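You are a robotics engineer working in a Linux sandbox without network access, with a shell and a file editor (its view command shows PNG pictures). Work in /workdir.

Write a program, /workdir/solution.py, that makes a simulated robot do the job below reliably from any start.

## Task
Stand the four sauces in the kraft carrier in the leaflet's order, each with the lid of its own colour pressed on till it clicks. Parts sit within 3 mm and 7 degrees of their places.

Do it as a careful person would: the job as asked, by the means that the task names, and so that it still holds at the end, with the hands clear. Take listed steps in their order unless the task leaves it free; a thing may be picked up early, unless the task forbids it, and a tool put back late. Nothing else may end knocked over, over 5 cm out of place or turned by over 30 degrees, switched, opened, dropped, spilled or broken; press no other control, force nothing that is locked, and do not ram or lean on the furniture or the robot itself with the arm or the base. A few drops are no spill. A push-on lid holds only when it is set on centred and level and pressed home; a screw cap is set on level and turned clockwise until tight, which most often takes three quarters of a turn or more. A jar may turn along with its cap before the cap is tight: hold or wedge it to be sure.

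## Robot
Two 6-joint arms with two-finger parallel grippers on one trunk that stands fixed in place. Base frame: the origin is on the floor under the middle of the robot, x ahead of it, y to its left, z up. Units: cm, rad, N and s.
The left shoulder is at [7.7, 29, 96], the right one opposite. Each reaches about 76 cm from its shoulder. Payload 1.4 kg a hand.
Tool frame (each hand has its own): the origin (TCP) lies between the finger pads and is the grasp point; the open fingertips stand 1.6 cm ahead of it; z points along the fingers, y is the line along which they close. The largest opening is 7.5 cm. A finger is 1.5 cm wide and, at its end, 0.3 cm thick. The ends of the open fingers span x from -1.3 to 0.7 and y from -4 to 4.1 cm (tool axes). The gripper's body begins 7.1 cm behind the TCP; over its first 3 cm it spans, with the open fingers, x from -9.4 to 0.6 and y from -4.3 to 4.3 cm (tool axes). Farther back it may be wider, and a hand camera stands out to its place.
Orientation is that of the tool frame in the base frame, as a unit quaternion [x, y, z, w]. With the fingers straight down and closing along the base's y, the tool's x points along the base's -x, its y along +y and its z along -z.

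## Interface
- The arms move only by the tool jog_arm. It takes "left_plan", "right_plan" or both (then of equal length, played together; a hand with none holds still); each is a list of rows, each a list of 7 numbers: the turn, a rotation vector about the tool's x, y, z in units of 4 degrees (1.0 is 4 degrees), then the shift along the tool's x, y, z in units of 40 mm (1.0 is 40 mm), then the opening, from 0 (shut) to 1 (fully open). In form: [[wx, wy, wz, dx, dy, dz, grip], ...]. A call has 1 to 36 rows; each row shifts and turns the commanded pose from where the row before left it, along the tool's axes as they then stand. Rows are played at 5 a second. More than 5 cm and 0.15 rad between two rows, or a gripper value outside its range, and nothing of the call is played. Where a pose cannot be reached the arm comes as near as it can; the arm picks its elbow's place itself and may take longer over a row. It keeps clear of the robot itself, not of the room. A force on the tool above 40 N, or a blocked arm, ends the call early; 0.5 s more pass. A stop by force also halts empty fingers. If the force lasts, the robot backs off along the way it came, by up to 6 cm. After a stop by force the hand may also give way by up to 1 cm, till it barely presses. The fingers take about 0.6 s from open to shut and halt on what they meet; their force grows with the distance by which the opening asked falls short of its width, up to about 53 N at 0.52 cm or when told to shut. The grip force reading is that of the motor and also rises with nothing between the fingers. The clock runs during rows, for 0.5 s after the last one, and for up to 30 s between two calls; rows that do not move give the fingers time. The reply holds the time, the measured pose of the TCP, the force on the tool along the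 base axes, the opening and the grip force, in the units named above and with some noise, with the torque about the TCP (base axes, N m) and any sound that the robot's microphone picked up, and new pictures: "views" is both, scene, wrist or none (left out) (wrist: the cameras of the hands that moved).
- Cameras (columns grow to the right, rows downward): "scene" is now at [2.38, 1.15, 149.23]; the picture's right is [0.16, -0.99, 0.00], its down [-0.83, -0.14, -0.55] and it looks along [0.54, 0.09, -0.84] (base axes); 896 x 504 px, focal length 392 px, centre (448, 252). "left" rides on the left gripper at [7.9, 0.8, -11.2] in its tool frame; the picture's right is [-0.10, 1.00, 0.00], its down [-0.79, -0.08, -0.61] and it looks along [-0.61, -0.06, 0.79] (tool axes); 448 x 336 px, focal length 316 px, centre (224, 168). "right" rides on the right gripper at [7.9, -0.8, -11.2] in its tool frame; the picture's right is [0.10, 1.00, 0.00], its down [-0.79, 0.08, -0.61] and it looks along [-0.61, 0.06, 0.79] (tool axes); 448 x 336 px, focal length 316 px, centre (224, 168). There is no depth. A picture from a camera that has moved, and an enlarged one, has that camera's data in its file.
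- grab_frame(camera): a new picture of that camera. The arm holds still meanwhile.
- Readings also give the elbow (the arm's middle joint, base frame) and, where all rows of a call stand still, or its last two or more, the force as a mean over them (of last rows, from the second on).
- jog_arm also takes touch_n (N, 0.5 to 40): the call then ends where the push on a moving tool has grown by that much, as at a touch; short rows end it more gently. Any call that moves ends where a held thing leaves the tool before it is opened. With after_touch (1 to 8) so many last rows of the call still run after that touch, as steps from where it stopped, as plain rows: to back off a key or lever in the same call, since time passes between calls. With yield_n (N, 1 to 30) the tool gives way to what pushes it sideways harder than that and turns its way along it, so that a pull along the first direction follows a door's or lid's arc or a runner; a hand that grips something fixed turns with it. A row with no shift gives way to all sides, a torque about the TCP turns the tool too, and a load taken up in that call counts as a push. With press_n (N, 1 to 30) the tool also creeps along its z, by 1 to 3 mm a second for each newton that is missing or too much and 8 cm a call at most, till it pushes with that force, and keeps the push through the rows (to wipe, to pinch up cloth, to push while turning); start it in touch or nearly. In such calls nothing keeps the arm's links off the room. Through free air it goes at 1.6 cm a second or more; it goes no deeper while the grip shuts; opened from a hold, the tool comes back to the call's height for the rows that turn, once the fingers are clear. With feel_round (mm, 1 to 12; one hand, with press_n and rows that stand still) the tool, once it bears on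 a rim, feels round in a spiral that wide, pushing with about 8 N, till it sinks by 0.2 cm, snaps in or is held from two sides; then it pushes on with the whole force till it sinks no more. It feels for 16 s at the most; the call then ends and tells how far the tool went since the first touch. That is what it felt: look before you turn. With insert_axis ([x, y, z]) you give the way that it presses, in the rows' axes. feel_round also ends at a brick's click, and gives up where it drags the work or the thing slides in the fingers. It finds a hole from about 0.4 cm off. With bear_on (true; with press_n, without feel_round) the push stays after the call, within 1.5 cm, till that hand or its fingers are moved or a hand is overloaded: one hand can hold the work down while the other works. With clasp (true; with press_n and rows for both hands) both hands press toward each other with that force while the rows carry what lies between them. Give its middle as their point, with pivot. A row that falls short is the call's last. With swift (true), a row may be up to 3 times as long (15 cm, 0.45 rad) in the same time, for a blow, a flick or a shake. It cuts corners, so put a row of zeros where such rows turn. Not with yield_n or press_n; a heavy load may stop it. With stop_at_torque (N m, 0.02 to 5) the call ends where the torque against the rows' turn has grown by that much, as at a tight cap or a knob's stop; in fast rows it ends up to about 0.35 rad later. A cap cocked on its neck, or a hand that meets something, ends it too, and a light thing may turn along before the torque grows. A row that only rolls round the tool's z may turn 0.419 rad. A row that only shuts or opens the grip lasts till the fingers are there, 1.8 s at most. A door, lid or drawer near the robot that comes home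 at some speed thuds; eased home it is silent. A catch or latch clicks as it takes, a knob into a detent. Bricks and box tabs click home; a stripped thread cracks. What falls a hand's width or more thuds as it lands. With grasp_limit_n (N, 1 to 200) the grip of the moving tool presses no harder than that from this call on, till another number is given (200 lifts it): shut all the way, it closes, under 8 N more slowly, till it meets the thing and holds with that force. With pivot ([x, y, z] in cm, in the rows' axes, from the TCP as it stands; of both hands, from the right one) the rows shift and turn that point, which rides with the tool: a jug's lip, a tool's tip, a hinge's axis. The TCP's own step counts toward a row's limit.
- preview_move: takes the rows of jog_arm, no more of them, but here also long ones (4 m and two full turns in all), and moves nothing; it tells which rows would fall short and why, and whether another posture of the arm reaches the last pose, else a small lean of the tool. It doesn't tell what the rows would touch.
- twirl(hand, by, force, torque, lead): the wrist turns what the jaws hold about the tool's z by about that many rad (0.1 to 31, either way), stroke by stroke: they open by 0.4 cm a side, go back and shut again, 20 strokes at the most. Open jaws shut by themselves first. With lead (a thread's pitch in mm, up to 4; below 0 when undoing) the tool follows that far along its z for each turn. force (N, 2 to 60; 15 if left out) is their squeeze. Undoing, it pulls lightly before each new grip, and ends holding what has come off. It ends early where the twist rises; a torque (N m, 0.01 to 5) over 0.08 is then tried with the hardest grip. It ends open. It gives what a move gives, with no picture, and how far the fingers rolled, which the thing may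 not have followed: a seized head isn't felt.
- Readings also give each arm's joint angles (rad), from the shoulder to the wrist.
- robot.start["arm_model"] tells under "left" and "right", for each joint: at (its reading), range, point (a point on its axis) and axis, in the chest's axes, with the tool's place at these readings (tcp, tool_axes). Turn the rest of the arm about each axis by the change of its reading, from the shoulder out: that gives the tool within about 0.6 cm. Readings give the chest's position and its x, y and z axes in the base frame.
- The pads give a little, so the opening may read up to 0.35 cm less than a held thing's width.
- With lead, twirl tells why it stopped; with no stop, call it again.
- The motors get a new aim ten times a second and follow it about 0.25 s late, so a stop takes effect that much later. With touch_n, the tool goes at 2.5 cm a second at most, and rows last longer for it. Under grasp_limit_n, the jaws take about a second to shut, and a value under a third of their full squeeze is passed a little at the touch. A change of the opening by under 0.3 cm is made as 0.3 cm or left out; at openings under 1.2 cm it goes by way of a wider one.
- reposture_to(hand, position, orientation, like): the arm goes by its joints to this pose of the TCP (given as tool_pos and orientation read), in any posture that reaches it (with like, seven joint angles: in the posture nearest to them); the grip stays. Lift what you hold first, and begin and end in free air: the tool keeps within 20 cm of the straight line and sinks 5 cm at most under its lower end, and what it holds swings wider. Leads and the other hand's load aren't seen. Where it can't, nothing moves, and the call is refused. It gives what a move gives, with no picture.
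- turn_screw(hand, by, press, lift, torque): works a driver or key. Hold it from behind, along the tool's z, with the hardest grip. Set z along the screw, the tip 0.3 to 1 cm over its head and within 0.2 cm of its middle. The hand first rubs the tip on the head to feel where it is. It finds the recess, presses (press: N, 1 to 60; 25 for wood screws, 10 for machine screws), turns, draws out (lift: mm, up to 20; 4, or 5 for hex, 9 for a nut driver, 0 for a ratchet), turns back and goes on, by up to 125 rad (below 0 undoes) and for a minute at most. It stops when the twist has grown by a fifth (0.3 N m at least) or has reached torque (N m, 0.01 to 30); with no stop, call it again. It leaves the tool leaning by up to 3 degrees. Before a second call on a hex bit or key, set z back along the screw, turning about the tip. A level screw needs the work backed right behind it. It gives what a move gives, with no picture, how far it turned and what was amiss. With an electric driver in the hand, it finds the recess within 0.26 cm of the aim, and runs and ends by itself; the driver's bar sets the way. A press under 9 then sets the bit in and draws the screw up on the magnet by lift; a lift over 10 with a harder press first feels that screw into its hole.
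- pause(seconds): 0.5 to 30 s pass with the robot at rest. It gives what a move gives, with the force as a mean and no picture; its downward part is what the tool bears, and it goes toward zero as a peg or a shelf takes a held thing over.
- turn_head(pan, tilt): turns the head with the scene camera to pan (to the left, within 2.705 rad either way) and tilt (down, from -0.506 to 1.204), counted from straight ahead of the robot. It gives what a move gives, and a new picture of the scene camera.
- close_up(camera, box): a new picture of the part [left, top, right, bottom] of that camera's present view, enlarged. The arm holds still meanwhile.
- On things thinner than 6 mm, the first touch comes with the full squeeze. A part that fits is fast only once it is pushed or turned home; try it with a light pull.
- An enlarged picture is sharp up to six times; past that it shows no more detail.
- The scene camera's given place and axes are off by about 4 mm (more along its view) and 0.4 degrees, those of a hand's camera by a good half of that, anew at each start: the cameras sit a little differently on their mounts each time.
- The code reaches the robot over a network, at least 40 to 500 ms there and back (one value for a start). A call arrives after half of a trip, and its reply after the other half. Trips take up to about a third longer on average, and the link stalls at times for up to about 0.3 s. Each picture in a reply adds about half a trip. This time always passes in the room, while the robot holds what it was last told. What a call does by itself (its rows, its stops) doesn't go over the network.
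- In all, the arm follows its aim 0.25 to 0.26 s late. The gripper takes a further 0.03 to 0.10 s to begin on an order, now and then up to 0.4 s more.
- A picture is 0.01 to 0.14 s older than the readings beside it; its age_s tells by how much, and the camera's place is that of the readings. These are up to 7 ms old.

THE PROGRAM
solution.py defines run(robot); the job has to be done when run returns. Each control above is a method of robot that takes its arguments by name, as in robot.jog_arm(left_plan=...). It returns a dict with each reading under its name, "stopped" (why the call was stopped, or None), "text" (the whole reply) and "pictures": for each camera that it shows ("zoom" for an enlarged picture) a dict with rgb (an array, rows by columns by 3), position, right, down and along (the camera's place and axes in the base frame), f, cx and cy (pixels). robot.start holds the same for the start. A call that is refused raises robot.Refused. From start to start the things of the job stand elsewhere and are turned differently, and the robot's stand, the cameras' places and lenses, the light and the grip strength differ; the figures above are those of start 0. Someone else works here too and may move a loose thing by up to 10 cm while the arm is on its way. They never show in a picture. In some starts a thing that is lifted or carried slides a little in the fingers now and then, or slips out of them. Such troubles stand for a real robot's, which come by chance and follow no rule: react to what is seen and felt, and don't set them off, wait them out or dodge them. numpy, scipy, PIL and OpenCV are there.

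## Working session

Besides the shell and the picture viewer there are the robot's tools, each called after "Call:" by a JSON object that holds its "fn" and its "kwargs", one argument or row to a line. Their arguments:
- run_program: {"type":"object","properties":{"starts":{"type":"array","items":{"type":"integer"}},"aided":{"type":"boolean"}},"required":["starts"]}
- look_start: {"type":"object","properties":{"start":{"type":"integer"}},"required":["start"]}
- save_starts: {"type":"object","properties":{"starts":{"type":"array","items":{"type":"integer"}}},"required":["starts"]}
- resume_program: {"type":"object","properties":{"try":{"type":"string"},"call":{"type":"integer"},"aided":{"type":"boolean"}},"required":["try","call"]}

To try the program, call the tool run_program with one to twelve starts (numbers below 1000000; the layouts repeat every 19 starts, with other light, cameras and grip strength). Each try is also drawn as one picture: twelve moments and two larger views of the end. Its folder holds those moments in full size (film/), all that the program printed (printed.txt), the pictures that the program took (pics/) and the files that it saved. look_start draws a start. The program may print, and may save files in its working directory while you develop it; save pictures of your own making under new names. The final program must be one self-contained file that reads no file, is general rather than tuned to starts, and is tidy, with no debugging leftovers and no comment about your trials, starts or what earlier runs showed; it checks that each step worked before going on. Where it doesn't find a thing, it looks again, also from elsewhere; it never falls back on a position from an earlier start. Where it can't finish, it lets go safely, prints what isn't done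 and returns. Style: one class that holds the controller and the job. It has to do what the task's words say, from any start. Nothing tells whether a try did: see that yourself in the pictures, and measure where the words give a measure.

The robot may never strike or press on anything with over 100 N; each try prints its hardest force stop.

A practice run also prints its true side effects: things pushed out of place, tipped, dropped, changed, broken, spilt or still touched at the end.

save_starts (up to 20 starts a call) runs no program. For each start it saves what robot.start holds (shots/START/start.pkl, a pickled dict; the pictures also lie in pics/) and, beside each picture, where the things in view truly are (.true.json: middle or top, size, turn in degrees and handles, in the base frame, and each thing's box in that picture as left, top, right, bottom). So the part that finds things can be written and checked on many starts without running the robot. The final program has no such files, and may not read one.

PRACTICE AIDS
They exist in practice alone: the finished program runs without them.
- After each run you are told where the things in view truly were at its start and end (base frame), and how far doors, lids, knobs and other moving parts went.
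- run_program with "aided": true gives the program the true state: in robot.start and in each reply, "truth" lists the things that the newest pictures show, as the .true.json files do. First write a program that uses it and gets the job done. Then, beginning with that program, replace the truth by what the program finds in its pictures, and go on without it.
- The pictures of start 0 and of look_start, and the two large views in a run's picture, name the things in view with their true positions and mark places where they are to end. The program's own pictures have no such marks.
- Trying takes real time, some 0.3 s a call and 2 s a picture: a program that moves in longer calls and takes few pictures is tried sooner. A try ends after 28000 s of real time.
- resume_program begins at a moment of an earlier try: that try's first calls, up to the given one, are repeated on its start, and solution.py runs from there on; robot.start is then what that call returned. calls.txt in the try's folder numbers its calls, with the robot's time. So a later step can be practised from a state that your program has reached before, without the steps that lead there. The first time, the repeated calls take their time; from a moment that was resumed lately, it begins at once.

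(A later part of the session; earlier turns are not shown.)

```bash
cd /workdir/dev && cat p4_arm.py
```

```text
# ---------------------------------------------------------------- the arm's model

JOINTS = [0, 1, 3, 4, 5, 6]
JOINT_RESERVE = np.array([(0.1, 0.1), (0.1, 0.1), (0.72, 0.4), (0.12, 0.12), (0.2, 0.2), (0.2, 0.2)])
Chain = namedtuple("Chain", "rest low high points axes tool")


def make_chain(start, hand):
    model = start["arm_model"][hand]
    chest = Pose(np.array(start["chest position"]), np.array(start["chest axes"]).T)
    rest, limits, points, axes = (np.array(model[key])[JOINTS]
                                  for key in ("at", "range", "point", "axis"))
    axes = axes / np.linalg.norm(axes, axis=1, keepdims=True)
    tool = Pose(np.array(model["tcp"]),
                Rotation.from_matrix(np.array(model["tool_axes"]).T).as_matrix())
    low, high = (limits + JOINT_RESERVE * [1, -1]).T
    return Chain(rest, low, high, placed(chest, points), axes @ chest.R.T, composed(chest, tool))


def forward(chain, angles):
    """The tool's pose, and how it moves and turns with each joint."""
    link, points, axes = upright([0, 0, 0]), [], []
    for point, axis, angle in zip(chain.points, chain.axes, angles - chain.rest):
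        point, axis = placed(link, point), link.R @ axis
        R = turn(axis * angle)
        link = Pose(R @ (link.p - point) + point, R @ link.R)
        points.append(point)
        axes.append(axis)
    tool = composed(link, chain.tool)
    return tool, np.vstack([np.cross(axes, tool.p - points).T, np.transpose(axes)])


def inverse(chain, goal, angles):
    """Joint angles near the given ones that put the tool at the goal, or None."""
    scale = np.array([1, 1, 1, 20, 20, 20])
    for _ in range(30):
        tool, jacobian = forward(chain, angles)
        miss = np.r_[goal.p - tool.p, turn_vector(goal.R @ tool.R.T)] * scale
        if np.linalg.norm(miss) < 0.002:
            return angles
        jacobian = jacobian * scale[:, None]
        change = np.linalg.solve(jacobian.T @ jacobian + 0.3 * np.eye(6), jacobian.T @ miss)
        angles = angles + change * min(1, 0.3 / np.abs(change).max())
        angles[2] = max(angles[2], 0.1)
    return None


def tool_axes(heading, lean):
    """Fingers down and closing level, their tips leaning toward the heading, away from the camera."""
    return turn(heading * UP) @ turn([0, np.pi - lean, 0])



def grasp_pose(kind, pose, R, rise=0.0):
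    point, height = GRASP[kind]
    return Pose(pose.p + (height + rise) * UP - R @ point, R)


def finger_tips(opening):
    """Points on the outsides of the fingers' last two centimetres."""
    return np.array([(x, side * (opening / 2 + 0.3 + 0.26 * back), 1.6 - back)
                     for back in np.linspace(0, 2, 5) for side in (-1, 1)
                     for x in np.linspace(0.7, -0.6 - back, 4)])


def carrier_holds(contents):
    """Ways to hold the carrier, the handiest first: the tool's pose on it and the width held.

    The fingers take it across its width, or by the web between two empty pockets.
    """
    holds = []
    for lean, x in itertools.product(LEANS, (0, -3.1, 3.1, -6.2, 6.2, -10, 10)):
        ways = [(0, 2 * CARRIER_HALF[1]), (np.pi, 2 * CARRIER_HALF[1])]
        beside = np.flatnonzero(np.abs(POCKETS - x) < 3.2)
        if len(beside) == 2 and not set(beside) & set(contents):
            ways += [(np.pi / 2, WEB), (-np.pi / 2, WEB)]
        for heading, width in ways:
            R = tool_axes(heading, lean)
            holds.append((Pose(np.array([x, 0, -0.8]) - R @ [-0.1, 0, 1.6], R), width))
    return holds
```

```bash
cd /workdir/dev && sed -n 1,330p p5_job.py
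```

```text
# ---------------------------------------------------------------- the job

HANDS = ("left", "right")
SIDE = {"left": 1, "right": -1}
FRICTION = np.array([0.008, 0.033, 0.013, 0.021, 0.017, 0.016])
BACKLASH = np.array([0.0034, 0.002, 0.001, 0.001, 0.0027, 0.002])
STIFFNESS = np.array([80.0, 80.0, 80.0, 10.0, 10.0, 10.0]) * 100

# Where a thing is taken: the point of the tool, and that point's height over the thing's origin.
GRASP = {"cup": (np.array([-0.3, 0, 0.5]), 0.0), "lid": (np.array([0.15, 0, 1.25]), 0.5)}
GRIP_FORCE = {"cup": 10, "lid": 28, "carrier": 10}
LEANS = np.array([10, 15, 20, 25, 30]) * DEG
EASY_REACH, FARTHEST = 55.5, 64.0


class SauceJob:
    def __init__(self, robot):
        self.robot, self.state = robot, robot.start
        self.model = {hand: make_chain(robot.start, hand) for hand in HANDS}
        self.chain = dict(self.model)
        self.hand_camera = {hand: make_view(robot.start["pictures"][hand]) for hand in HANDS}
        self.mount = {hand: relative(self.reading(hand), Pose(view.origin, view.axes))
                      for hand, view in self.hand_camera.items()}
        self.aim = {hand: self.reading(hand) for hand in HANDS}
        self.links = {hand: self.motors(hand) for hand in HANDS}
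        self.lead = {hand: np.array([-FRICTION, FRICTION]) for hand in HANDS}
        self.opening = {hand: FULL_OPENING for hand in HANDS}
        self.held = {hand: None for hand in HANDS}
        self.aim_lost, self.troubles = set(), 0
        self.head, self.order, self.carrier = None, None, None
        self.trays, self.table_edge = [], None
        self.loose, self.contents, self.cups, self.clicked, self.clicks = {}, {}, {}, set(), 0

    # ------------------------------------------------------------ readings

    def call(self, control, **arguments):
        reply = getattr(self.robot, control)(**arguments)
        self.clicks += any(word in str(reply.get("heard")) for word in ("snap", "click"))
        if "left_tool_pos" in reply:
            self.state = reply
            for hand in HANDS:
                motors = self.motors(hand)
                self.links[hand] = np.clip(self.links[hand], motors - BACKLASH, motors + BACKLASH)
        return reply

    def reading(self, hand):
        return Pose(np.array(self.state[hand + "_tool_pos"]),
                    Rotation.from_quat(self.state[hand + "_orientation"]).as_matrix())

    def motors(self, hand):
        angles = np.array(self.state[hand + "_joint angles"])[JOINTS]
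        tool, jacobian = forward(self.model[hand], angles)
        return angles + np.linalg.pinv(jacobian[:3]) @ (self.reading(hand).p - tool.p)

    def tool(self, hand):
        """The tool's true pose, as far as the pictures have shown it."""
        return forward(self.chain[hand], self.links[hand])[0]

    def width(self, hand):
        return self.state[hand + "_grip_width"]

    # ------------------------------------------------------------ moving

    def play(self, hand, commands, rests=1, **options):
        """Send joint commands as rows of the tool's motion."""
        grip, rows = self.opening[hand] / FULL_OPENING, []
        for angles in commands:
            aim, goal = self.aim[hand], forward(self.model[hand], angles)[0]
            spin, shift = turn_vector(aim.R.T @ goal.R), goal.p - aim.p
            count = int(max(np.linalg.norm(spin) / 0.14, np.linalg.norm(shift) / 4.8)) + 1
            for k in range(count):
                axes = aim.R @ turn(spin * k / count)
                rows.append([*(spin / count / (4 * DEG)), *(shift @ axes / count / 4), grip])
            self.aim[hand] = goal
        rows = np.array(rows + [[0] * 6 + [grip]] * rests).tolist()
        for k in range(0, len(rows), 36):
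            reply = self.call("jog_arm", **{hand + "_plan": rows[k:k + 36]}, **options)
            if reply["stopped"] or "out of reach" in reply["text"]:
                self.aim[hand] = self.reading(hand)
                self.aim_lost.add(hand)
                raise RuntimeError(reply["stopped"] or "the arm fell short")
        return reply

    def command(self, hand):
        return inverse(self.model[hand], self.aim[hand], self.motors(hand))

    def drive(self, hand, path, learn=True):
        """Lead the joints along a path of angles.

        A joint only moves once its command is ahead of it by its friction and backlash, so each
        command leads by that much. The leads are learnt from where the joints come to rest.
        """
        low, high = self.lead[hand] + [-BACKLASH, BACKLASH]
        links, start = self.links[hand], self.links[hand]
        lead, commands = np.clip(self.command(hand) - links, low, high), []
        for angles in path:
            step = angles - links
            lead = np.clip(lead + step * (high - low) / 0.003, low, high)
            if not commands:
                commands.append(links + lead)
            links = links + step
            commands.append(links + lead)
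        self.play(hand, commands, rests=2)
        if learn:
            lag = commands[-1] - self.motors(hand)
            for row, limit in enumerate((low, high)):
                driven = (lead == limit) & (np.abs(links - start) > 0.002)
                self.lead[hand][row] += 0.35 * driven * (lag - self.lead[hand][row])
            self.lead[hand] = np.clip(self.lead[hand], np.outer([-2.2, 0.2], FRICTION),
                                      np.outer([-0.2, 2.2], FRICTION))

    def move(self, hand, *goals, speed=14.0, learn=True):
        """Move the tool through poses along straight lines."""
        pose, angles, path = self.tool(hand), self.links[hand], []
        for goal in goals:
            spin, shift = turn_vector(goal.R @ pose.R.T), goal.p - pose.p
            seconds = max(np.linalg.norm(shift) / speed, np.linalg.norm(spin) / 0.45)
            for part in (1 - np.cos(np.linspace(0, np.pi, int(5 * seconds) + 3)[1:])) / 2:
                between = Pose(pose.p + part * shift, turn(part * spin) @ pose.R)
                angles = inverse(self.chain[hand], between, angles)
                if angles is None:
                    raise RuntimeError("a pose is out of reach")
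                path.append(angles)
            pose = goal
        self.drive(hand, path, learn)

    def nudge(self, hand, point, goal, tolerance):
        """Bring a point of the tool over a goal with the wrist, whose joints move most finely."""
        for _ in range(7):
            tool, jacobian = forward(self.chain[hand], self.links[hand])
            miss = (goal - placed(tool, point))[:2]
            if np.linalg.norm(miss) < tolerance:
                break
            levers = jacobian[:3, 3:5] + np.cross(jacobian[3:, 3:5].T, tool.R @ point).T
            change = np.zeros(6)
            change[3:5] = np.clip(np.linalg.solve(levers[:2], miss), -0.04, 0.04)
            self.drive(hand, [self.links[hand] + change * part for part in (0.5, 1)])

    def press(self, hand, most):
        """Push straight down, ever harder, till it clicks. Tells whether it did."""
        start, clicks = self.command(hand), self.clicks
        give = -forward(self.chain[hand], self.links[hand])[1][2] / STIFFNESS
        for force in np.arange(3, most + 1, 3):
            self.play(hand, [start + give * (force - 1.5), start + give * force])
            if self.clicks > clicks:
                break
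        self.play(hand, [start + give * force * part for part in (0.75, 0.5, 0.25, 0)])
        return self.clicks > clicks

    def grip(self, hand, opening, force=None):
        self.opening[hand] = min(opening, FULL_OPENING)
        self.play(hand, [], rests=4, **({"grasp_limit_n": force} if force else {}))

    def rise(self, hand, height, speed=8.0):
        tool = self.tool(hand)
        if tool.p[2] < height:
            self.move(hand, Pose(np.r_[tool.p[:2], height], tool.R), speed=speed, learn=False)

    def renew_aim(self, hand):
        """After a stop the commanded pose is unknown: command the pose that is read."""
        here = self.reading(hand)
        self.call("reposture_to", hand=hand, position=here.p.tolist(),
                  orientation=Rotation.from_matrix(here.R).as_quat().tolist(),
                  like=list(self.state[hand + "_joint angles"]))
        self.aim[hand] = here
        self.aim_lost.discard(hand)

    def park(self, hand):
        self.rise(hand, TABLE + 7)
        self.chain[hand] = self.model[hand]
        self.move(hand, Pose(np.array([24.0, 43 * SIDE[hand], TABLE + 23]), tool_axes(0, 0)),
                  speed=18)

    # ------------------------------------------------------------ looking with the head

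    def head_view(self, middle, half):
        """An enlarged view of the head camera on a box of space."""
        corners = middle + np.array(list(itertools.product((-1, 1), repeat=3))) * half
        pixels = project(self.head, corners)
        size = self.head.rgb.shape[1::-1]
        box = np.clip([pixels.min(axis=0), pixels.max(axis=0)], 0, size).astype(int)
        reply = self.call("close_up", camera="scene", box=box.ravel().tolist())
        return make_view(reply["pictures"]["zoom"])._replace(origin=self.head.origin)

    def survey(self, pan):
        """Find the carrier, what it holds and what lies about."""
        self.head = make_view(self.call("turn_head", pan=pan, tilt=0.95)["pictures"]["scene"])
        if self.order is None:
            self.order = read_order(self.head_view([81, 5, TABLE + 13], [9, 27, 13]))
        if self.order is None:
            raise RuntimeError("the leaflet cannot be read")
        self.find_carrier()
        self.find_loose()
        if self.table_edge is None:
            self.find_trays()

    def find_carrier(self):
        ahead = yaw_of(self.carrier.R[:, 0]) if self.cups else -np.pi / 2
        for rough in ([self.carrier] if self.cups else []) + spot_carrier(self.head)[:4]:
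            rough = upright(rough.p, ahead + wrapped(yaw_of(rough.R[:, 0]) - ahead, np.pi))
            view = self.head_view(rough.p, np.abs(rough.R[:, :2]) @ (CARRIER_HALF + 2) + 2 * UP)
            fit = locate(view, carrier_outline(self.contents), rough, 1.0, (2, 1.5, 0.1 * DEG, 0.2),
                         np.array([-3, 0, 3]) * DEG)
            if fit.share > 0.45:
                break
        else:
            raise RuntimeError("the carrier is not to be seen")
        # The carrier stands on the table; that tells how far the camera is off along its view.
        ray = fit.pose.p - view.origin
        error = ray * (rough.p[2] - fit.pose.p[2]) / ray[2]
        self.head, view = (seen._replace(origin=seen.origin + error) for seen in (self.head, view))
        self.carrier = upright(fit.pose.p + error, yaw_of(fit.pose.R[:, 0]))
        found = {k: seated_thing(view, self.carrier, k) for k in range(4)}
        self.contents = {k: thing for k, thing in found.items() if thing}
        self.cups = {k: colour if kind == "cup" else self.cups.get(k, colour)
                     for k, (kind, colour, _) in self.contents.items()}

    def find_loose(self):
        self.loose, views = {}, []
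        seats = [seat_of(self.carrier, "cup", k).p for k in self.contents]
        for colour in COLOURS:
            missing = set(RADIUS) - {there.kind for there in self.contents.values()
                                     if there.colour == colour}
            missing -= {"cup"} if colour in self.cups.values() else set()
            spots = [spot for spot in spot_colour(self.head, colour)
                     if spot[0] > 18 and min(self.distance(hand, spot) for hand in HANDS) < 66
                     and all(np.linalg.norm((spot - seat)[:2]) > 3 for seat in seats)]
            for spot in spots[:6]:
                if not missing:
                    break
                around = spot + 4.5 * compass(8)
                view = next((view for view in views if in_sight(view, around).all()), None)
                if view is None:
                    view = self.head_view(spot, [14, 14, 1])
                    views.append(view)
                kind, fit = loose_thing(view, colour, spot)
                if kind in missing:
                    missing.remove(kind)
                    self.loose[kind, colour] = upright(fit.pose.p)

    def find_trays(self):
        for kind in RADIUS:
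            places = [pose.p for (sort, _), pose in self.loose.items() if sort == kind]
            if len(places) > 1:
                self.trays.append(spot_tray(self.head, places))
        self.table_edge = spot_table_edge(self.head, placed(self.carrier, CARRIER_RIM)[:, 0].min())

    # ------------------------------------------------------------ looking with a hand

    def hand_view(self, hand, zoom_on=None, zoom=1.5):
        """A view of a hand's camera from where it truly is, with the hand masked out."""
        tool = self.tool(hand)
        camera = composed(tool, self.mount[hand])
        if zoom_on is None:
            picture = self.call("grab_frame", camera=hand)["pictures"][hand]
        else:
            whole = self.hand_camera[hand]._replace(origin=camera.p, axes=camera.R)
            size = np.array(whole.rgb.shape[1::-1])
            corner = np.clip(project(whole, zoom_on) - size / zoom / 2, 0, size - size / zoom)
            box = np.r_[corner, corner + size / zoom].astype(int).tolist()
            picture = self.call("close_up", camera=hand, box=box)["pictures"]["zoom"]
        view = make_view(picture)._replace(origin=camera.p, axes=camera.R)
        inner = np.array([0, self.width(hand) / 2, 0])
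        finger = np.vstack([FINGER + inner, FINGER * [1, 0, 1] + inner])
        parts = [placed(tool, part) for part in (finger, finger * [1, -1, 1], PALM)]
        return hidden(view, parts, 0.15)

    def take_bearings(self, hand, seen, known):
        """Correct the tool's pose so that a thing it sees lies where it is known to."""
        chain, tool = self.chain[hand], self.tool(hand)
        error = relative(tool, composed(known, relative(seen, tool)))
        self.chain[hand] = chain._replace(tool=composed(chain.tool, error))

    def sight_thing(self, hand, thing, known, first=False):
        """Take bearings on a cup or lid, at first from farther off and with a wider search."""
        kind, colour = thing
        view = self.hand_view(hand, None if first else known.p)
        span, doubt = (2.5, (3, 2, 4 * DEG, 0.001)) if first else (0.6, (1, 1, 1 * DEG, 0.001))
        fit = locate(view, round_outline(kind, colour), known, span, doubt)
        found = fit.share > 0.35
        if first:
            found = fit.share > 0.5 and colour_of(view, kind, fit.pose) == colour
        if not found or np.linalg.norm((fit.pose.p - known.p)[:2]) > 2.5 + 0.5 * self.troubles:
            raise RuntimeError(f"the {colour} {kind} is not where it was")
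        self.take_bearings(hand, fit.pose, known)

    def sight_held(self, hand, view, first=False):
        """Find how the thing sits in the fingers. Gives the view with the thing masked out.

        It counts as having slid only if another pose fits clearly better than the last one.
        """
        load, tool = self.held[hand], self.tool(hand)
        outline = round_outline("squeezed cup" if load.kind == "cup" else "lid", load.colour)
        whole, last = view._replace(free=np.ones_like(view.free)), composed(tool, load.grasp)
        fit = refine(whole, outline, last, last, (0.1, 0.1, 1.5 * DEG, 0.001), (0.15, 0.1))
        if first or fit.share < 0.7:
            tipped = [Pose(last.p, turn(angle * DEG * tool.R[:, 1]) @ last.R)
                      for angle in ((0,) if first else (0, -12, 12, -24, 24))]
            slid = max((locate(whole, outline, pose, 0.8, (0.5, 0.5, 3 * DEG, 0.001))
                        for pose in tipped), key=lambda other: other.share)
            if first or slid.share > fit.share + 0.15:
                fit = slid
        if fit.share < 0.3:
            raise RuntimeError(f"the {load.colour} {load.kind} is not as it was in the fingers")
        self.held[hand] = load._replace(grasp=relative(tool, fit.pose))
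        return hidden(view, [body_points(load.kind, fit.pose)], 0.1)

    def sight_carrier(self, hand, view, first=False):
        """Take bearings on the carrier; it must fit better than it does one pocket along."""
        outline, wide = carrier_outline(self.contents), (2, 2, 4 * DEG, 5 * DEG)
        fit = refine(view, outline, self.carrier, self.carrier, (0.2, 0.2, 0.7 * DEG, 1.5 * DEG))
        if first or fit.share < 0.6:
            far = locate(view, outline, self.carrier, 2.5, wide, np.array([-4, 0, 4]) * DEG)
            along = [composed(far.pose, upright([step, 0, 0])) for step in 2 * POCKETS[1:3]]
            rivals = [refine(view, outline, pose, pose, wide) for pose in along]
            colours = [(colour_of(view, there.kind, seat_of(far.pose, there.kind, k)), there.colour)
                       for k, there in self.contents.items()]
            if (max(map(support, rivals)) > support(far) + 0.015
                    or any(seen not in (None, known) for seen, known in colours)):
                raise RuntimeError("the carrier has been moved")
            if first or far.share > fit.share + 0.15:
                fit = far
        if fit.share < 0.45:
            raise RuntimeError("the carrier is not where it was")
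        self.take_bearings(hand, fit.pose, self.carrier)

    # ------------------------------------------------------------ planning
```

```bash
cd /workdir/dev && sed -n 330,650p p5_job.py
```

```text
    def seat(self, kind, pocket):
        """Where a cup sits in a pocket, or a lid on that cup."""
        there = self.contents.get(pocket)
        return seat_of(self.carrier, kind, pocket, there.shift if there else (0, 0))

    def place_of(self, thing):
        for pocket, there in self.contents.items():
            if there[:2] == thing:
                return self.seat(there.kind, pocket)
        if thing not in self.loose:
            raise RuntimeError("the {1} {0} is not to be seen".format(*thing))
        return self.loose[thing]

    def note_taken(self, thing):
        self.loose.pop(thing, None)
        for pocket, there in list(self.contents.items()):
            if there[:2] == thing and there.kind == "lid":
                self.contents[pocket] = Seated("cup", self.cups[pocket], there.shift)
            elif there[:2] == thing:
                del self.contents[pocket], self.cups[pocket]

    def distance(self, hand, point):
        return np.linalg.norm((point - self.model[hand].points[0])[:2])

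    def reaches(self, hand, *goals):
        chain = self.model[hand]
        angles = np.r_[yaw_of(goals[0].p - chain.points[0]) * chain.axes[0, 2], 0.6, 1.4, 0.9, 1.57, 0]
        for goal in goals:
            angles = inverse(chain, goal, angles)
            if angles is None or np.any(angles < chain.low) or np.any(angles > chain.high):
                return False
        return True

    def room(self, points, but=None):
        """How far points keep from the cups and lids that reach up to them."""
        things = [(kind, pose) for (kind, _), pose in self.loose.items()]
        things += [(there.kind, self.seat(there.kind, k)) for k, there in self.contents.items()]
        gaps = [9.0]
        for kind, pose in things:
            if but is None or np.linalg.norm((pose.p - but.p)[:2]) > 2:
                low = points[points[:, 2] < pose.p[2] + BODY_RINGS[kind][-1][1] + 0.3]
                gaps += list(np.linalg.norm((low - pose.p)[:, :2], axis=1) - RADIUS[kind])
        return min(gaps)

    def finger_room(self, kind, pose, R):
        """The room that fingers have beside a thing, when they are opened just enough for it."""
        tips = placed(grasp_pose(kind, pose, R), finger_tips(2 * RADIUS[kind] + 1.0))
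        low = tips[tips[:, 2] < self.carrier.p[2]]
        return min([self.room(tips, pose), *outside_box(self.carrier, CARRIER_HALF, low)])

    def best_axes(self, hand, kind, pose, lean):
        """The merit of the best tool axes that reach a thing's place, and those axes; or None."""
        if self.distance(hand, pose.p) > FARTHEST:
            return None
        radial, ways = yaw_of(pose.p - self.model[hand].points[0]), []
        for offset in np.arange(-90, 91, 15) * DEG:
            R = tool_axes(radial + offset, lean)
            room = self.finger_room(kind, pose, R)
            if room > 0.1:
                ways.append((min(room, 1.3) - 0.3 * abs(offset), R))
        for merit, R in sorted(ways, key=lambda way: -way[0]):
            if self.reaches(hand, *(grasp_pose(kind, pose, R, rise) for rise in (0, 7))):
                return merit, R
        return None

    def plan_carry(self, kind, source, target):
        """A hand and its axes at both ends, or None; after repeated trouble, the next best.

        The axes lean alike at both ends, so that the thing stays level.
        """
        plans = []
        for lean, hand in itertools.product(LEANS, HANDS):
            taking = self.best_axes(hand, kind, source, lean)
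            setting = taking and self.best_axes(hand, kind, target, lean)
            if setting:
                merit = taking[0] + setting[0] - 2.5 * lean - 0.01 * self.distance(hand, source.p)
                plans.append((merit, (hand, taking[1], setting[1])))
        plans.sort(key=lambda plan: -plan[0])
        return plans[self.troubles // 2 % len(plans)][1] if plans else None

    def free_places(self, kind):
        """Places where a thing can stand clear of all else, the nearest to both arms first."""
        spots = [np.array([x, y, TABLE]) for x in np.arange(self.table_edge + 6, 52, 2.0)
                 for y in np.arange(-40, 41, 2.0)]
        places = []
        for spot in sorted(spots, key=lambda spot: max(self.distance(hand, spot) for hand in HANDS)):
            rims = np.array([outside_box(tray, TRAY_HALF, spot) for tray in self.trays] + [9])
            if (self.room(spot[None]) > 5 and np.abs(rims).min() > 4
                    and outside_box(self.carrier, CARRIER_HALF, spot) > 7):
                places.append(upright(spot + (FOOT[kind] + TRAY_FLOOR * (rims.min() < 0)) * UP))
        return places

    def stretch(self, carrier):
        """How far the arms have to reach for the carrier's pockets."""
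        pockets = placed(carrier, np.outer(POCKETS[[0, -1]], [1, 0, 0]))
        return max(self.distance(hand, pocket) for pocket in pockets for hand in HANDS)

    def room_for_carrier(self, carrier):
        rim = placed(carrier, CARRIER_RIM)
        return min(self.room(rim - CARRIER_HEIGHT * UP), rim[:, 0].min() - self.table_edge,
                   *(outside_box(tray, TRAY_HALF, rim).min() for tray in self.trays))

    def plan_slide(self):
        """The least slide that brings the carrier within easy reach, with a hand and a hold."""
        yaw = yaw_of(self.carrier.R[:, 0])
        slides = list(itertools.product(np.arange(-21, 4, 1.5), np.arange(-12, 13, 1.5),
                                        np.arange(-75, 76, 15) * DEG))
        slid = lambda slide, part: upright(self.carrier.p + part * np.r_[slide[:2], 0],
                                           yaw + part * slide[2])
        costs = [max(self.stretch(slid(slide, 1)), EASY_REACH - 3)
                 + 0.08 * (np.hypot(*slide[:2]) + 12 * abs(slide[2])) for slide in slides]
        room = min(self.room_for_carrier(self.carrier), 1.5) - 0.1
        for k in np.argsort(costs):
            if costs[k] > self.stretch(self.carrier) - 1:
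                break
            path = [slid(slides[k], part) for part in np.linspace(0, 1, 7)]
            if all(self.room_for_carrier(pose) > room for pose in path[::-1]):
                for hold, width in carrier_holds(self.contents):
                    for hand in HANDS:
                        poses = [composed(pose, hold) for pose in path[::3]]
                        poses += [Pose(pose.p + 7 * UP, pose.R) for pose in poses[::-2]]
                        if self.reaches(hand, *poses):
                            return hand, hold, width, path
        return None

    # ------------------------------------------------------------ handling

    def slide_carrier(self, hand, hold, width, path):
        at = lambda rise: composed(upright(rise * UP), composed(self.carrier, hold))
        self.opening[hand] = min(width + 1.6, FULL_OPENING)
        self.move(hand, at(7))
        self.sight_carrier(hand, self.hand_view(hand), first=True)
        self.move(hand, at(2), speed=6)
        self.sight_carrier(hand, self.hand_view(hand))
        self.nudge(hand, np.zeros(3), at(0).p, 0.1)
        self.move(hand, at(0), speed=3)
        self.sight_carrier(hand, self.hand_view(hand))
        hold = relative(self.carrier, self.tool(hand))
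        self.grip(hand, 0, GRIP_FORCE["carrier"])
        if abs(self.width(hand) - width) > 0.6:
            raise RuntimeError("the fingers missed the carrier")
        self.move(hand, *(composed(pose, hold) for pose in path[2::2]), speed=6, learn=False)
        self.carrier = path[-1]
        self.grip(hand, width + 1.6)
        self.rise(hand, TABLE + 7, speed=5)
        self.park(hand)

    def pick(self, hand, thing, R):
        """Take a thing; for a lid the fingertips go down till they touch what it lies on."""
        (kind, colour), pose = thing, self.place_of(thing)
        spare = np.clip(self.finger_room(kind, pose, R) - 0.5, 0, 0.8)
        self.opening[hand] = 2 * RADIUS[kind] + 1.0 + spare
        self.move(hand, grasp_pose(kind, pose, R, 6))
        self.sight_thing(hand, thing, pose, first=True)
        sink, too_high = (0.2, 0.8) if kind == "lid" else (0, 0.4)
        for _ in range(3):
            self.move(hand, grasp_pose(kind, pose, R, 2.0), speed=8)
            self.sight_thing(hand, thing, pose)
            self.nudge(hand, GRASP[kind][0], pose.p, 0.1 + spare / 8)
            self.move(hand, grasp_pose(kind, pose, R, -sink), speed=4, learn=False)
            self.sight_thing(hand, thing, pose)
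            miss = self.tool(hand).p - grasp_pose(kind, pose, R).p
            if np.linalg.norm(miss[:2]) < 0.4 and miss[2] < too_high:
                break
        else:
            raise RuntimeError(f"the fingers do not get round the {colour} {kind}")
        grasp = relative(self.tool(hand), pose)
        self.grip(hand, 0, GRIP_FORCE[kind])
        if abs(self.width(hand) - 2 * RADIUS[kind]) > 0.6:
            raise RuntimeError(f"the fingers missed the {colour} {kind}")
        self.held[hand] = Load(kind, colour, grasp, pose, self.chain[hand])
        self.note_taken(thing)
        self.sight_held(hand, self.hand_view(hand, pose.p), first=True)

    def over(self, hand, place, R, rise):
        """The tool's pose, close to the axes R, that holds its thing level over a place."""
        grasp = self.held[hand].grasp
        R = turn(np.cross(R @ grasp.R[:, 2], UP)) @ R
        return Pose(place.p + rise * UP - R @ grasp.p, R)

    def held_off(self, hand, place):
        """The pose of the thing in a hand, seen from a place."""
        return relative(upright(place.p), composed(self.tool(hand), self.held[hand].grasp))

    def line_up(self, hand, seat, first=False):
        view = self.sight_held(hand, self.hand_view(hand, None if first else seat.p, 1.3))
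        self.sight_carrier(hand, view, first)

    def let_go(self, hand):
        self.grip(hand, self.width(hand) + 1.3)
        self.held[hand] = None
        self.rise(hand, self.tool(hand).p[2] + 4, speed=5)

    def carry(self, hand, place, R, least_rise):
        """Carry the held thing to above a place, just high enough to clear all else."""
        load = self.held[hand]
        height = TABLE + FOOT[load.kind] + 5.5
        self.rise(hand, height - (self.tool(hand).R @ load.grasp.p)[2])
        self.move(hand, self.over(hand, place, R, max(height - place.p[2], least_rise)))

    def put_down(self, hand, back=True):
        """Set the held thing down where it was taken from, or else on a free place."""
        load = self.held[hand]
        self.chain[hand] = load.bearings
        lean = np.arccos(-load.grasp.R[2, 2])
        back &= outside_box(self.carrier, CARRIER_HALF, load.source.p) > 0
        for place in [load.source] * int(back) + self.free_places(load.kind):
            way = self.best_axes(hand, load.kind, place, lean)
            if way:
                self.carry(hand, place, way[1], 0)
                self.move(hand, self.over(hand, place, way[1], -0.4), speed=3, learn=False)
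                return self.let_go(hand)
        raise RuntimeError("there is no free place")

    def set_cup(self, hand, seat, R):
        self.move(hand, self.over(hand, seat, R, 2.5), speed=6)
        self.line_up(hand, seat)
        self.nudge(hand, self.held[hand].grasp.p, seat.p, 0.1)
        self.move(hand, self.over(hand, seat, R, -0.2), speed=2.5, learn=False)
        self.line_up(hand, seat)
        off = self.held_off(hand, seat)
        return np.linalg.norm(off.p[:2]) < 0.35 and off.p[2] < 0.4 and lean_of(off.R) < 8 * DEG

    def set_lid(self, hand, seat, R):
        self.move(hand, self.over(hand, seat, R, 1.6), speed=5)
        self.line_up(hand, seat)
        self.nudge(hand, self.held[hand].grasp.p, seat.p, 0.05)
        clicks = self.clicks
        self.move(hand, self.over(hand, seat, R, 0.2), speed=2, learn=False)
        self.line_up(hand, seat)
        off = self.held_off(hand, seat)
        centred = np.linalg.norm(off.p[:2]) < 0.4 and lean_of(off.R) < 6 * DEG
        return self.clicks > clicks or centred and self.press(hand, 33)

    def fetch(self, kind, pocket):
        """Bring a pocket its cup, or that cup its lid; or else shift what stands in the way."""
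        thing, seat = (kind, self.order[pocket]), self.seat(kind, pocket)
        source, there = self.place_of(thing), self.contents.get(pocket)
        if there and there[:2] not in (thing, ("cup", thing[1])):
            return self.shift_aside([there[:2]])
        plan = self.plan_carry(kind, source, seat)
        if plan is None:
            return self.shift_aside([thing] + [other for other, pose in self.loose.items()
                                               if np.linalg.norm(pose.p - source.p) < 8])
        hand, R_source, R_seat = plan
        self.pick(hand, thing, R_source)
        self.carry(hand, seat, R_seat, 4.0 if kind == "cup" else 5.5)
        self.set_home(hand, pocket, seat, R_seat)
        self.park(hand)

    def shift_aside(self, things):
        """Move the first of some things that a hand can take to a free place."""
        for thing in things:
            plan = self.plan_carry(thing[0], self.place_of(thing), self.place_of(thing))
            if plan:
                self.pick(plan[0], thing, plan[1])
                self.put_down(plan[0], back=False)
                return self.park(plan[0])
        raise RuntimeError("no hand can take the {1} {0}".format(*things[0]))

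    def set_home(self, hand, pocket, seat, R):
        kind, colour = self.held[hand][:2]
        self.line_up(hand, seat, first=True)
        for _ in range(3):
            if (self.set_cup if kind == "cup" else self.set_lid)(hand, seat, R):
                self.contents[pocket], self.cups[pocket] = Seated(kind, colour, (0, 0)), colour
                self.clicked |= {colour} if kind == "lid" else set()
                return self.let_go(hand)
            self.move(hand, self.over(hand, seat, R, 3.5), speed=4)
            self.line_up(hand, seat)
        raise RuntimeError(f"the {colour} {kind} does not go home")

    # ------------------------------------------------------------ the job as a whole

    def steps_left(self):
        """The leaflet's steps that are still to do: all the cups, then all the lids."""
        order = self.order or [None] * 4
        return ([("cup", k) for k, colour in enumerate(order) if self.cups.get(k, "") != colour]
                + [("lid", k) for k, colour in enumerate(order)
                   if self.contents.get(k, ())[:2] != ("lid", colour) or colour not in self.clicked])

    def clear_hands(self):
        """Put down what is held and take both hands out of the way."""
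        for hand in HANDS:
            if self.held[hand] and self.width(hand) < 2 * RADIUS[self.held[hand].kind] - 1:
                self.held[hand] = None
            if not self.held[hand] and self.opening[hand] == 0:
                self.grip(hand, self.width(hand) + 1.3)
            self.rise(hand, TABLE + 9)
            if hand in self.aim_lost:
                self.renew_aim(hand)
            if self.held[hand]:
                self.put_down(hand)
            self.park(hand)

    def work(self):
        cleared = False
        for _ in range(30):
            try:
                if not cleared:
                    self.clear_hands()
                    cleared = True
                self.survey((0.0, 0.3, -0.3)[self.troubles % 3])
                steps = self.steps_left()
                if not steps:
                    return
                slide = self.stretch(self.carrier) > EASY_REACH and self.plan_slide()
                if slide:
                    self.slide_carrier(*slide)
                else:
                    self.fetch(*steps[0])
                self.troubles = 0
            except (RuntimeError, self.robot.Refused) as trouble:
                print("Trouble:", trouble)
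                self.troubles, cleared = self.troubles + 1, False
                if self.troubles > 5:
                    break
        self.clear_hands()
```

```bash
cd /workdir/dev && cat dev_tail.py e6.py e7.py build.sh rep.sh ed.py
```

```text
# ---------------------------------------------------------------- dev harness
import pickle, traceback, sys, time
np.set_printoptions(precision=2, suppress=True, linewidth=170)
STD = {'stopped', 'text', 'truth', 'pictures', 'time', 'chest position', 'chest axes', 'head pan, tilt', 'taken'}
VERBOSE = False
CASES = []; JOB = None
_round, _carrier, _locate, _seated = round_outline, carrier_outline, locate, seated_thing
def round_outline(kind, colour, offset=(0, 0, 0), count=72):
    o = _round(kind, colour, offset, count); o.spec = ('round', kind, colour); return o
def carrier_outline(contents):
    o = _carrier(contents); o.spec = ('carrier', {k: tuple(t) for k, t in contents.items()}); return o
def overlay(view, outline, fit, text):
    im = np.clip(view.rgb * 190, 0, 255).astype(np.uint8)
    im[cv2.morphologyEx(view.free, cv2.MORPH_GRADIENT, np.ones((2, 2))) > 0] = (60, 60, 255)
    P = traced(view, outline, fit.pose)[0]
    for u in project(view, P[in_sight(view, P)]): cv2.circle(im, tuple(np.round(u).astype(int).tolist()), 1, (0, 255, 255), -1)
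    cv2.putText(im, text, (4, 16), 0, 0.55, (255, 0, 255), 2)
    return im
def locate(view, outline, expected, span, doubt, yaws=(0,)):
    fit = _locate(view, outline, expected, span, doubt, yaws)
    who = sys._getframe(1).f_code.co_name
    k = len(CASES)
    CASES.append(dict(who=who, pic=JOB.pic, origin=view.origin, axes=view.axes, free=np.packbits(view.free), spec=outline.spec,
                      expected=tuple(expected), span=span, doubt=doubt, yaws=yaws, fit=(tuple(fit.pose), fit.share, fit.seen), T=dict(JOB.T)))
    if who == '<genexpr>': who = CASES[-1]['who'] = 'slid'
    if who not in ('loose_thing', 'slid'):
        print(f' [{k}] {who} c{JOB.n} share {fit.share:.2f} seen {fit.seen:.2f} dp', fit.pose.p - expected.p, 'dw', turn_vector(fit.pose.R @ expected.R.T) / DEG)
    return fit
_refine = refine
def refine(view, outline, pose, expected, doubt, reaches=(0.4, 0.25, 0.15, 0.1)):
    fit = _refine(view, outline, pose, expected, doubt, reaches)
    who = sys._getframe(1).f_code.co_name
    if who in ('sight_held', 'sight_carrier'):
        k = len(CASES)
        CASES.append(dict(who=who, pic=JOB.pic, origin=view.origin, axes=view.axes, free=np.packbits(view.free), spec=outline.spec,
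                          expected=tuple(expected), span=0, doubt=doubt, yaws=(0,), fit=(tuple(fit.pose), fit.share, fit.seen), T=dict(JOB.T)))
        print(f' [{k}] ~{who} c{JOB.n} share {fit.share:.2f} seen {fit.seen:.2f} dp', fit.pose.p - expected.p, 'dw', turn_vector(fit.pose.R @ expected.R.T) / DEG)
    return fit
SHORT = lambda n: n.split()[0] + ('_lid' if 'sauce lid' in n else '_cup' if 'portion' in n else '')
class Dev(SauceJob):
    def __init__(self, robot):
        global JOB
        JOB = self; self.log = []; self.T = {t['name']: t for t in robot.start.get('truth') or []}; self.n = 0; self.pic = None; self.pics = []
        super().__init__(robot)
    def call(self, control, **a):
        r = super().call(control, **a); self.n += 1
        for t in r.get('truth') or []: self.T[t['name']] = t
        ex = {k: v for k, v in r.items() if k not in STD and not k.startswith(('left_', 'right_')) and 'joints allow' not in k and 'times; it' not in k}
        if ex or r.get('stopped'): print('  !!', self.n, control, r.get('stopped'), ex)
        for p in r.get('pictures', {}).values():
            self.pic = len(self.pics); self.pics.append({**p, 'rgb': cv2.imencode('.png', p['rgb'])[1], 'call': self.n, 'control': control, 'args': a, 'T': dict(self.T)})
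        self.log.append((control, a, {k: v for k, v in r.items() if k not in ('pictures', 'truth')}))
        return r
    def drive(self, hand, path, learn=True):
        super().drive(hand, path, learn)
        if VERBOSE: print(f'   drive {self.n}', 'dq', np.round(1000 * (self.links[hand] - path[-1])).astype(int), 'dp', self.tool(hand).p - forward(self.chain[hand], path[-1])[0].p)
    def nudge(self, hand, point, goal, tol):
        n = self.n; m0 = placed(self.tool(hand), point) - goal
        super().nudge(hand, point, goal, tol)
        print('   nudge', self.n - n, m0, '->', placed(self.tool(hand), point) - goal)
    def line_up(self, hand, seat, first=False):
        v = super().line_up(hand, seat, first); o = self.held_off(hand, seat)
        print('   off', o.p, 'lean %.1f' % (lean_of(o.R) / DEG), 'F', self.state[hand + '_ft_force']); return v
    def sight_held(self, hand, view, first=False):
        a = self.held[hand].grasp; v = super().sight_held(hand, view, first); b = self.held[hand].grasp
        if not first and np.linalg.norm(a.p - b.p) > 0.15: print('   SLID', b.p - a.p, turn_vector(b.R @ a.R.T) / DEG)
        return v
    def press(self, hand, most):
        n = len(self.log); ok = super().press(hand, most)
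        print('   press', ok, [tuple(round(f) for f in r[hand + '_ft_force']) for _, _, r in self.log[n:]]); return ok
    def grip(self, hand, opening, force=None):
        super().grip(hand, opening, force); print('   grip', hand, opening, force, '->', self.width(hand), self.state[hand + '_gripper_force'])
    def plan_carry(self, kind, source, target):
        r = super().plan_carry(kind, source, target)
        if r is None: print('PLAN none', source.p, target.p); return None
        h, a, b = r
        off = [round(wrapped(yaw_of(-R[:, 0]) - yaw_of(p.p - self.chain[h].points[0])) / DEG) for R, p in ((a, source), (b, target))]
        print('PLAN', kind, h, 'lean %.0f' % (np.arccos(-a[2, 2]) / DEG), off, source.p, target.p); return h, a, b
    def plan_slide(self):
        t = time.time(); r = super().plan_slide()
        print('SLIDE %.1fs' % (time.time() - t), self.stretch(self.carrier), r and (r[0], r[1].p, r[2], r[3][-1].p, round(yaw_of(r[3][-1].R[:, 0]) / DEG), self.stretch(r[3][-1])))
        return r
    def survey(self, pan):
        try: super().survey(pan)
        finally:
            if self.carrier: print('SURVEY c%d t=%.0f' % (self.n, self.state['time']), self.carrier.p, round(yaw_of(self.carrier.R[:, 0]) / DEG), ' '.join(f'{k}:{t.colour[0]}{t.kind[0]}({t.shift[0]:.2f},{t.shift[1]:.2f})' for k, t in self.contents.items()), sorted(c[0] + k[0] for k, c in self.loose))
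            self.true()
    def true(self):
        c = self.T.get('kraft cup carrier')
        if not c: return
        C = upright(c['centre'], c['yaw'] * DEG); out = []
        for n, t in self.T.items():
            if 'sauce' in n:
                q = (np.array(t['centre']) - C.p) @ C.R
                if abs(q[1]) < 4 and abs(q[0]) < 13: out.append(f"{SHORT(n)} {q[0] - POCKETS[np.abs(POCKETS - q[0]).argmin()]:.2f},{q[1]:.2f},z{t['centre'][2]} t{t['tilt']}")
                elif t['tilt'] > 3: out.append(f"{SHORT(n)} TILT {t['tilt']} {t['centre']}")
        print('   TRUE carrier', c['centre'], c['yaw'], c['tilt'], ' | '.join(out))
    def save(self): pickle.dump(dict(log=self.log, pics=self.pics, cases=CASES), open('log.pkl', 'wb'))
VERBOSE = True
def run(robot):
    j = Dev(robot)
    try: j.work()
    except Exception: traceback.print_exc(file=sys.stdout)
    print('LEFT', j.steps_left())
    j.save()
    print((' ' * 99 + '\n') * 40)
VERBOSE = False
class Slip(Dev):
    """Lets things fall at chosen parts of a carry."""
    def __init__(self, robot):
        super().__init__(robot); self.carries = {'cup': 0, 'lid': 0}
        v = int(abs(robot.start['left_tool_pos'][0] * 100 + robot.start['right_tool_pos'][1] * 100)); self.rng = np.random.default_rng(v)
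        self.when = {'cup': {int(self.rng.integers(1, 5))}, 'lid': {1, 3, 5}}
    def carry(self, hand, place, R, least_rise):
        load = self.held[hand]; self.carries[load.kind] += 1
        if self.carries[load.kind] not in self.when[load.kind] or least_rise == 0: return super().carry(hand, place, R, least_rise)
        part = self.rng.choice([0, 0.15, 0.35, 0.6, 0.85, 1.0])
        height = TABLE + FOOT[load.kind] + 5.5
        self.rise(hand, height - (self.tool(hand).R @ load.grasp.p)[2])
        a, b = self.tool(hand), self.over(hand, place, R, max(height - place.p[2], least_rise))
        if part: self.move(hand, Pose(a.p + part * (b.p - a.p), turn(part * turn_vector(b.R @ a.R.T)) @ a.R))
        self.opening[hand] = self.width(hand) + 0.8; self.play(hand, [], rests=3)
        self.opening[hand] = 0; self.play(hand, [], rests=4)
        self.call('grab_frame', camera=hand)
        print('SLIP', load.kind, load.colour, part, self.tool(hand).p, [(t['centre'], t['tilt']) for n, t in self.T.items() if SHORT(n) == load.colour + '_' + load.kind])
        self.aim[hand] = self.reading(hand); self.aim_lost.add(hand)
        raise RuntimeError('slip')
def run(robot):
    j = Slip(robot)
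    try: j.work()
    except Exception: traceback.print_exc(file=sys.stdout)
    print('LEFT', j.steps_left())
    j.save()
    print((' ' * 99 + '\n') * 40)
#!/bin/bash
cd /workdir/dev; cat p1_head.py p2_vision.py p3_survey.py p4_arm.py p5_job.py > core.py
if [ -n "$1" ]; then cat core.py dev_tail.py $1 > ../solution.py; else cp core.py ../solution.py; fi
python3 -m py_compile ../solution.py
#!/bin/bash
cd /workdir/runs; for d in $1_start*; do echo "== $d  snaps $(grep -c "'snap'" $d/printed.txt) $(grep -o 't=[0-9]*' $d/printed.txt | tail -1)"; grep -E "SLIP|Trouble|!!|Error|press False|SLID |LEFT \[\(|PLAN none|not done" $d/printed.txt | grep -v "{'heard': 'snap'}" | cut -c1-${2:-170}; grep TRUE $d/printed.txt | tail -1 | sed 's/ | /\n/g' | grep -vE "z(78.0|79.4) t[01]$" ; done
class Ed:
    def __init__(s,f): s.f=f; s.s=open(f).read()
    def rep(s,a,b,n=1):
        assert s.s.count(a)==n or (n==0 and a in s.s),(a,s.s.count(a)); s.s=s.s.replace(a,b)
    def between(s,a,b,new):
        i=s.s.index(a); j=s.s.index(b,i+1); s.s=s.s[:i]+new+s.s[j:]
    def save(s): open(s.f,'w').write(s.s)
```

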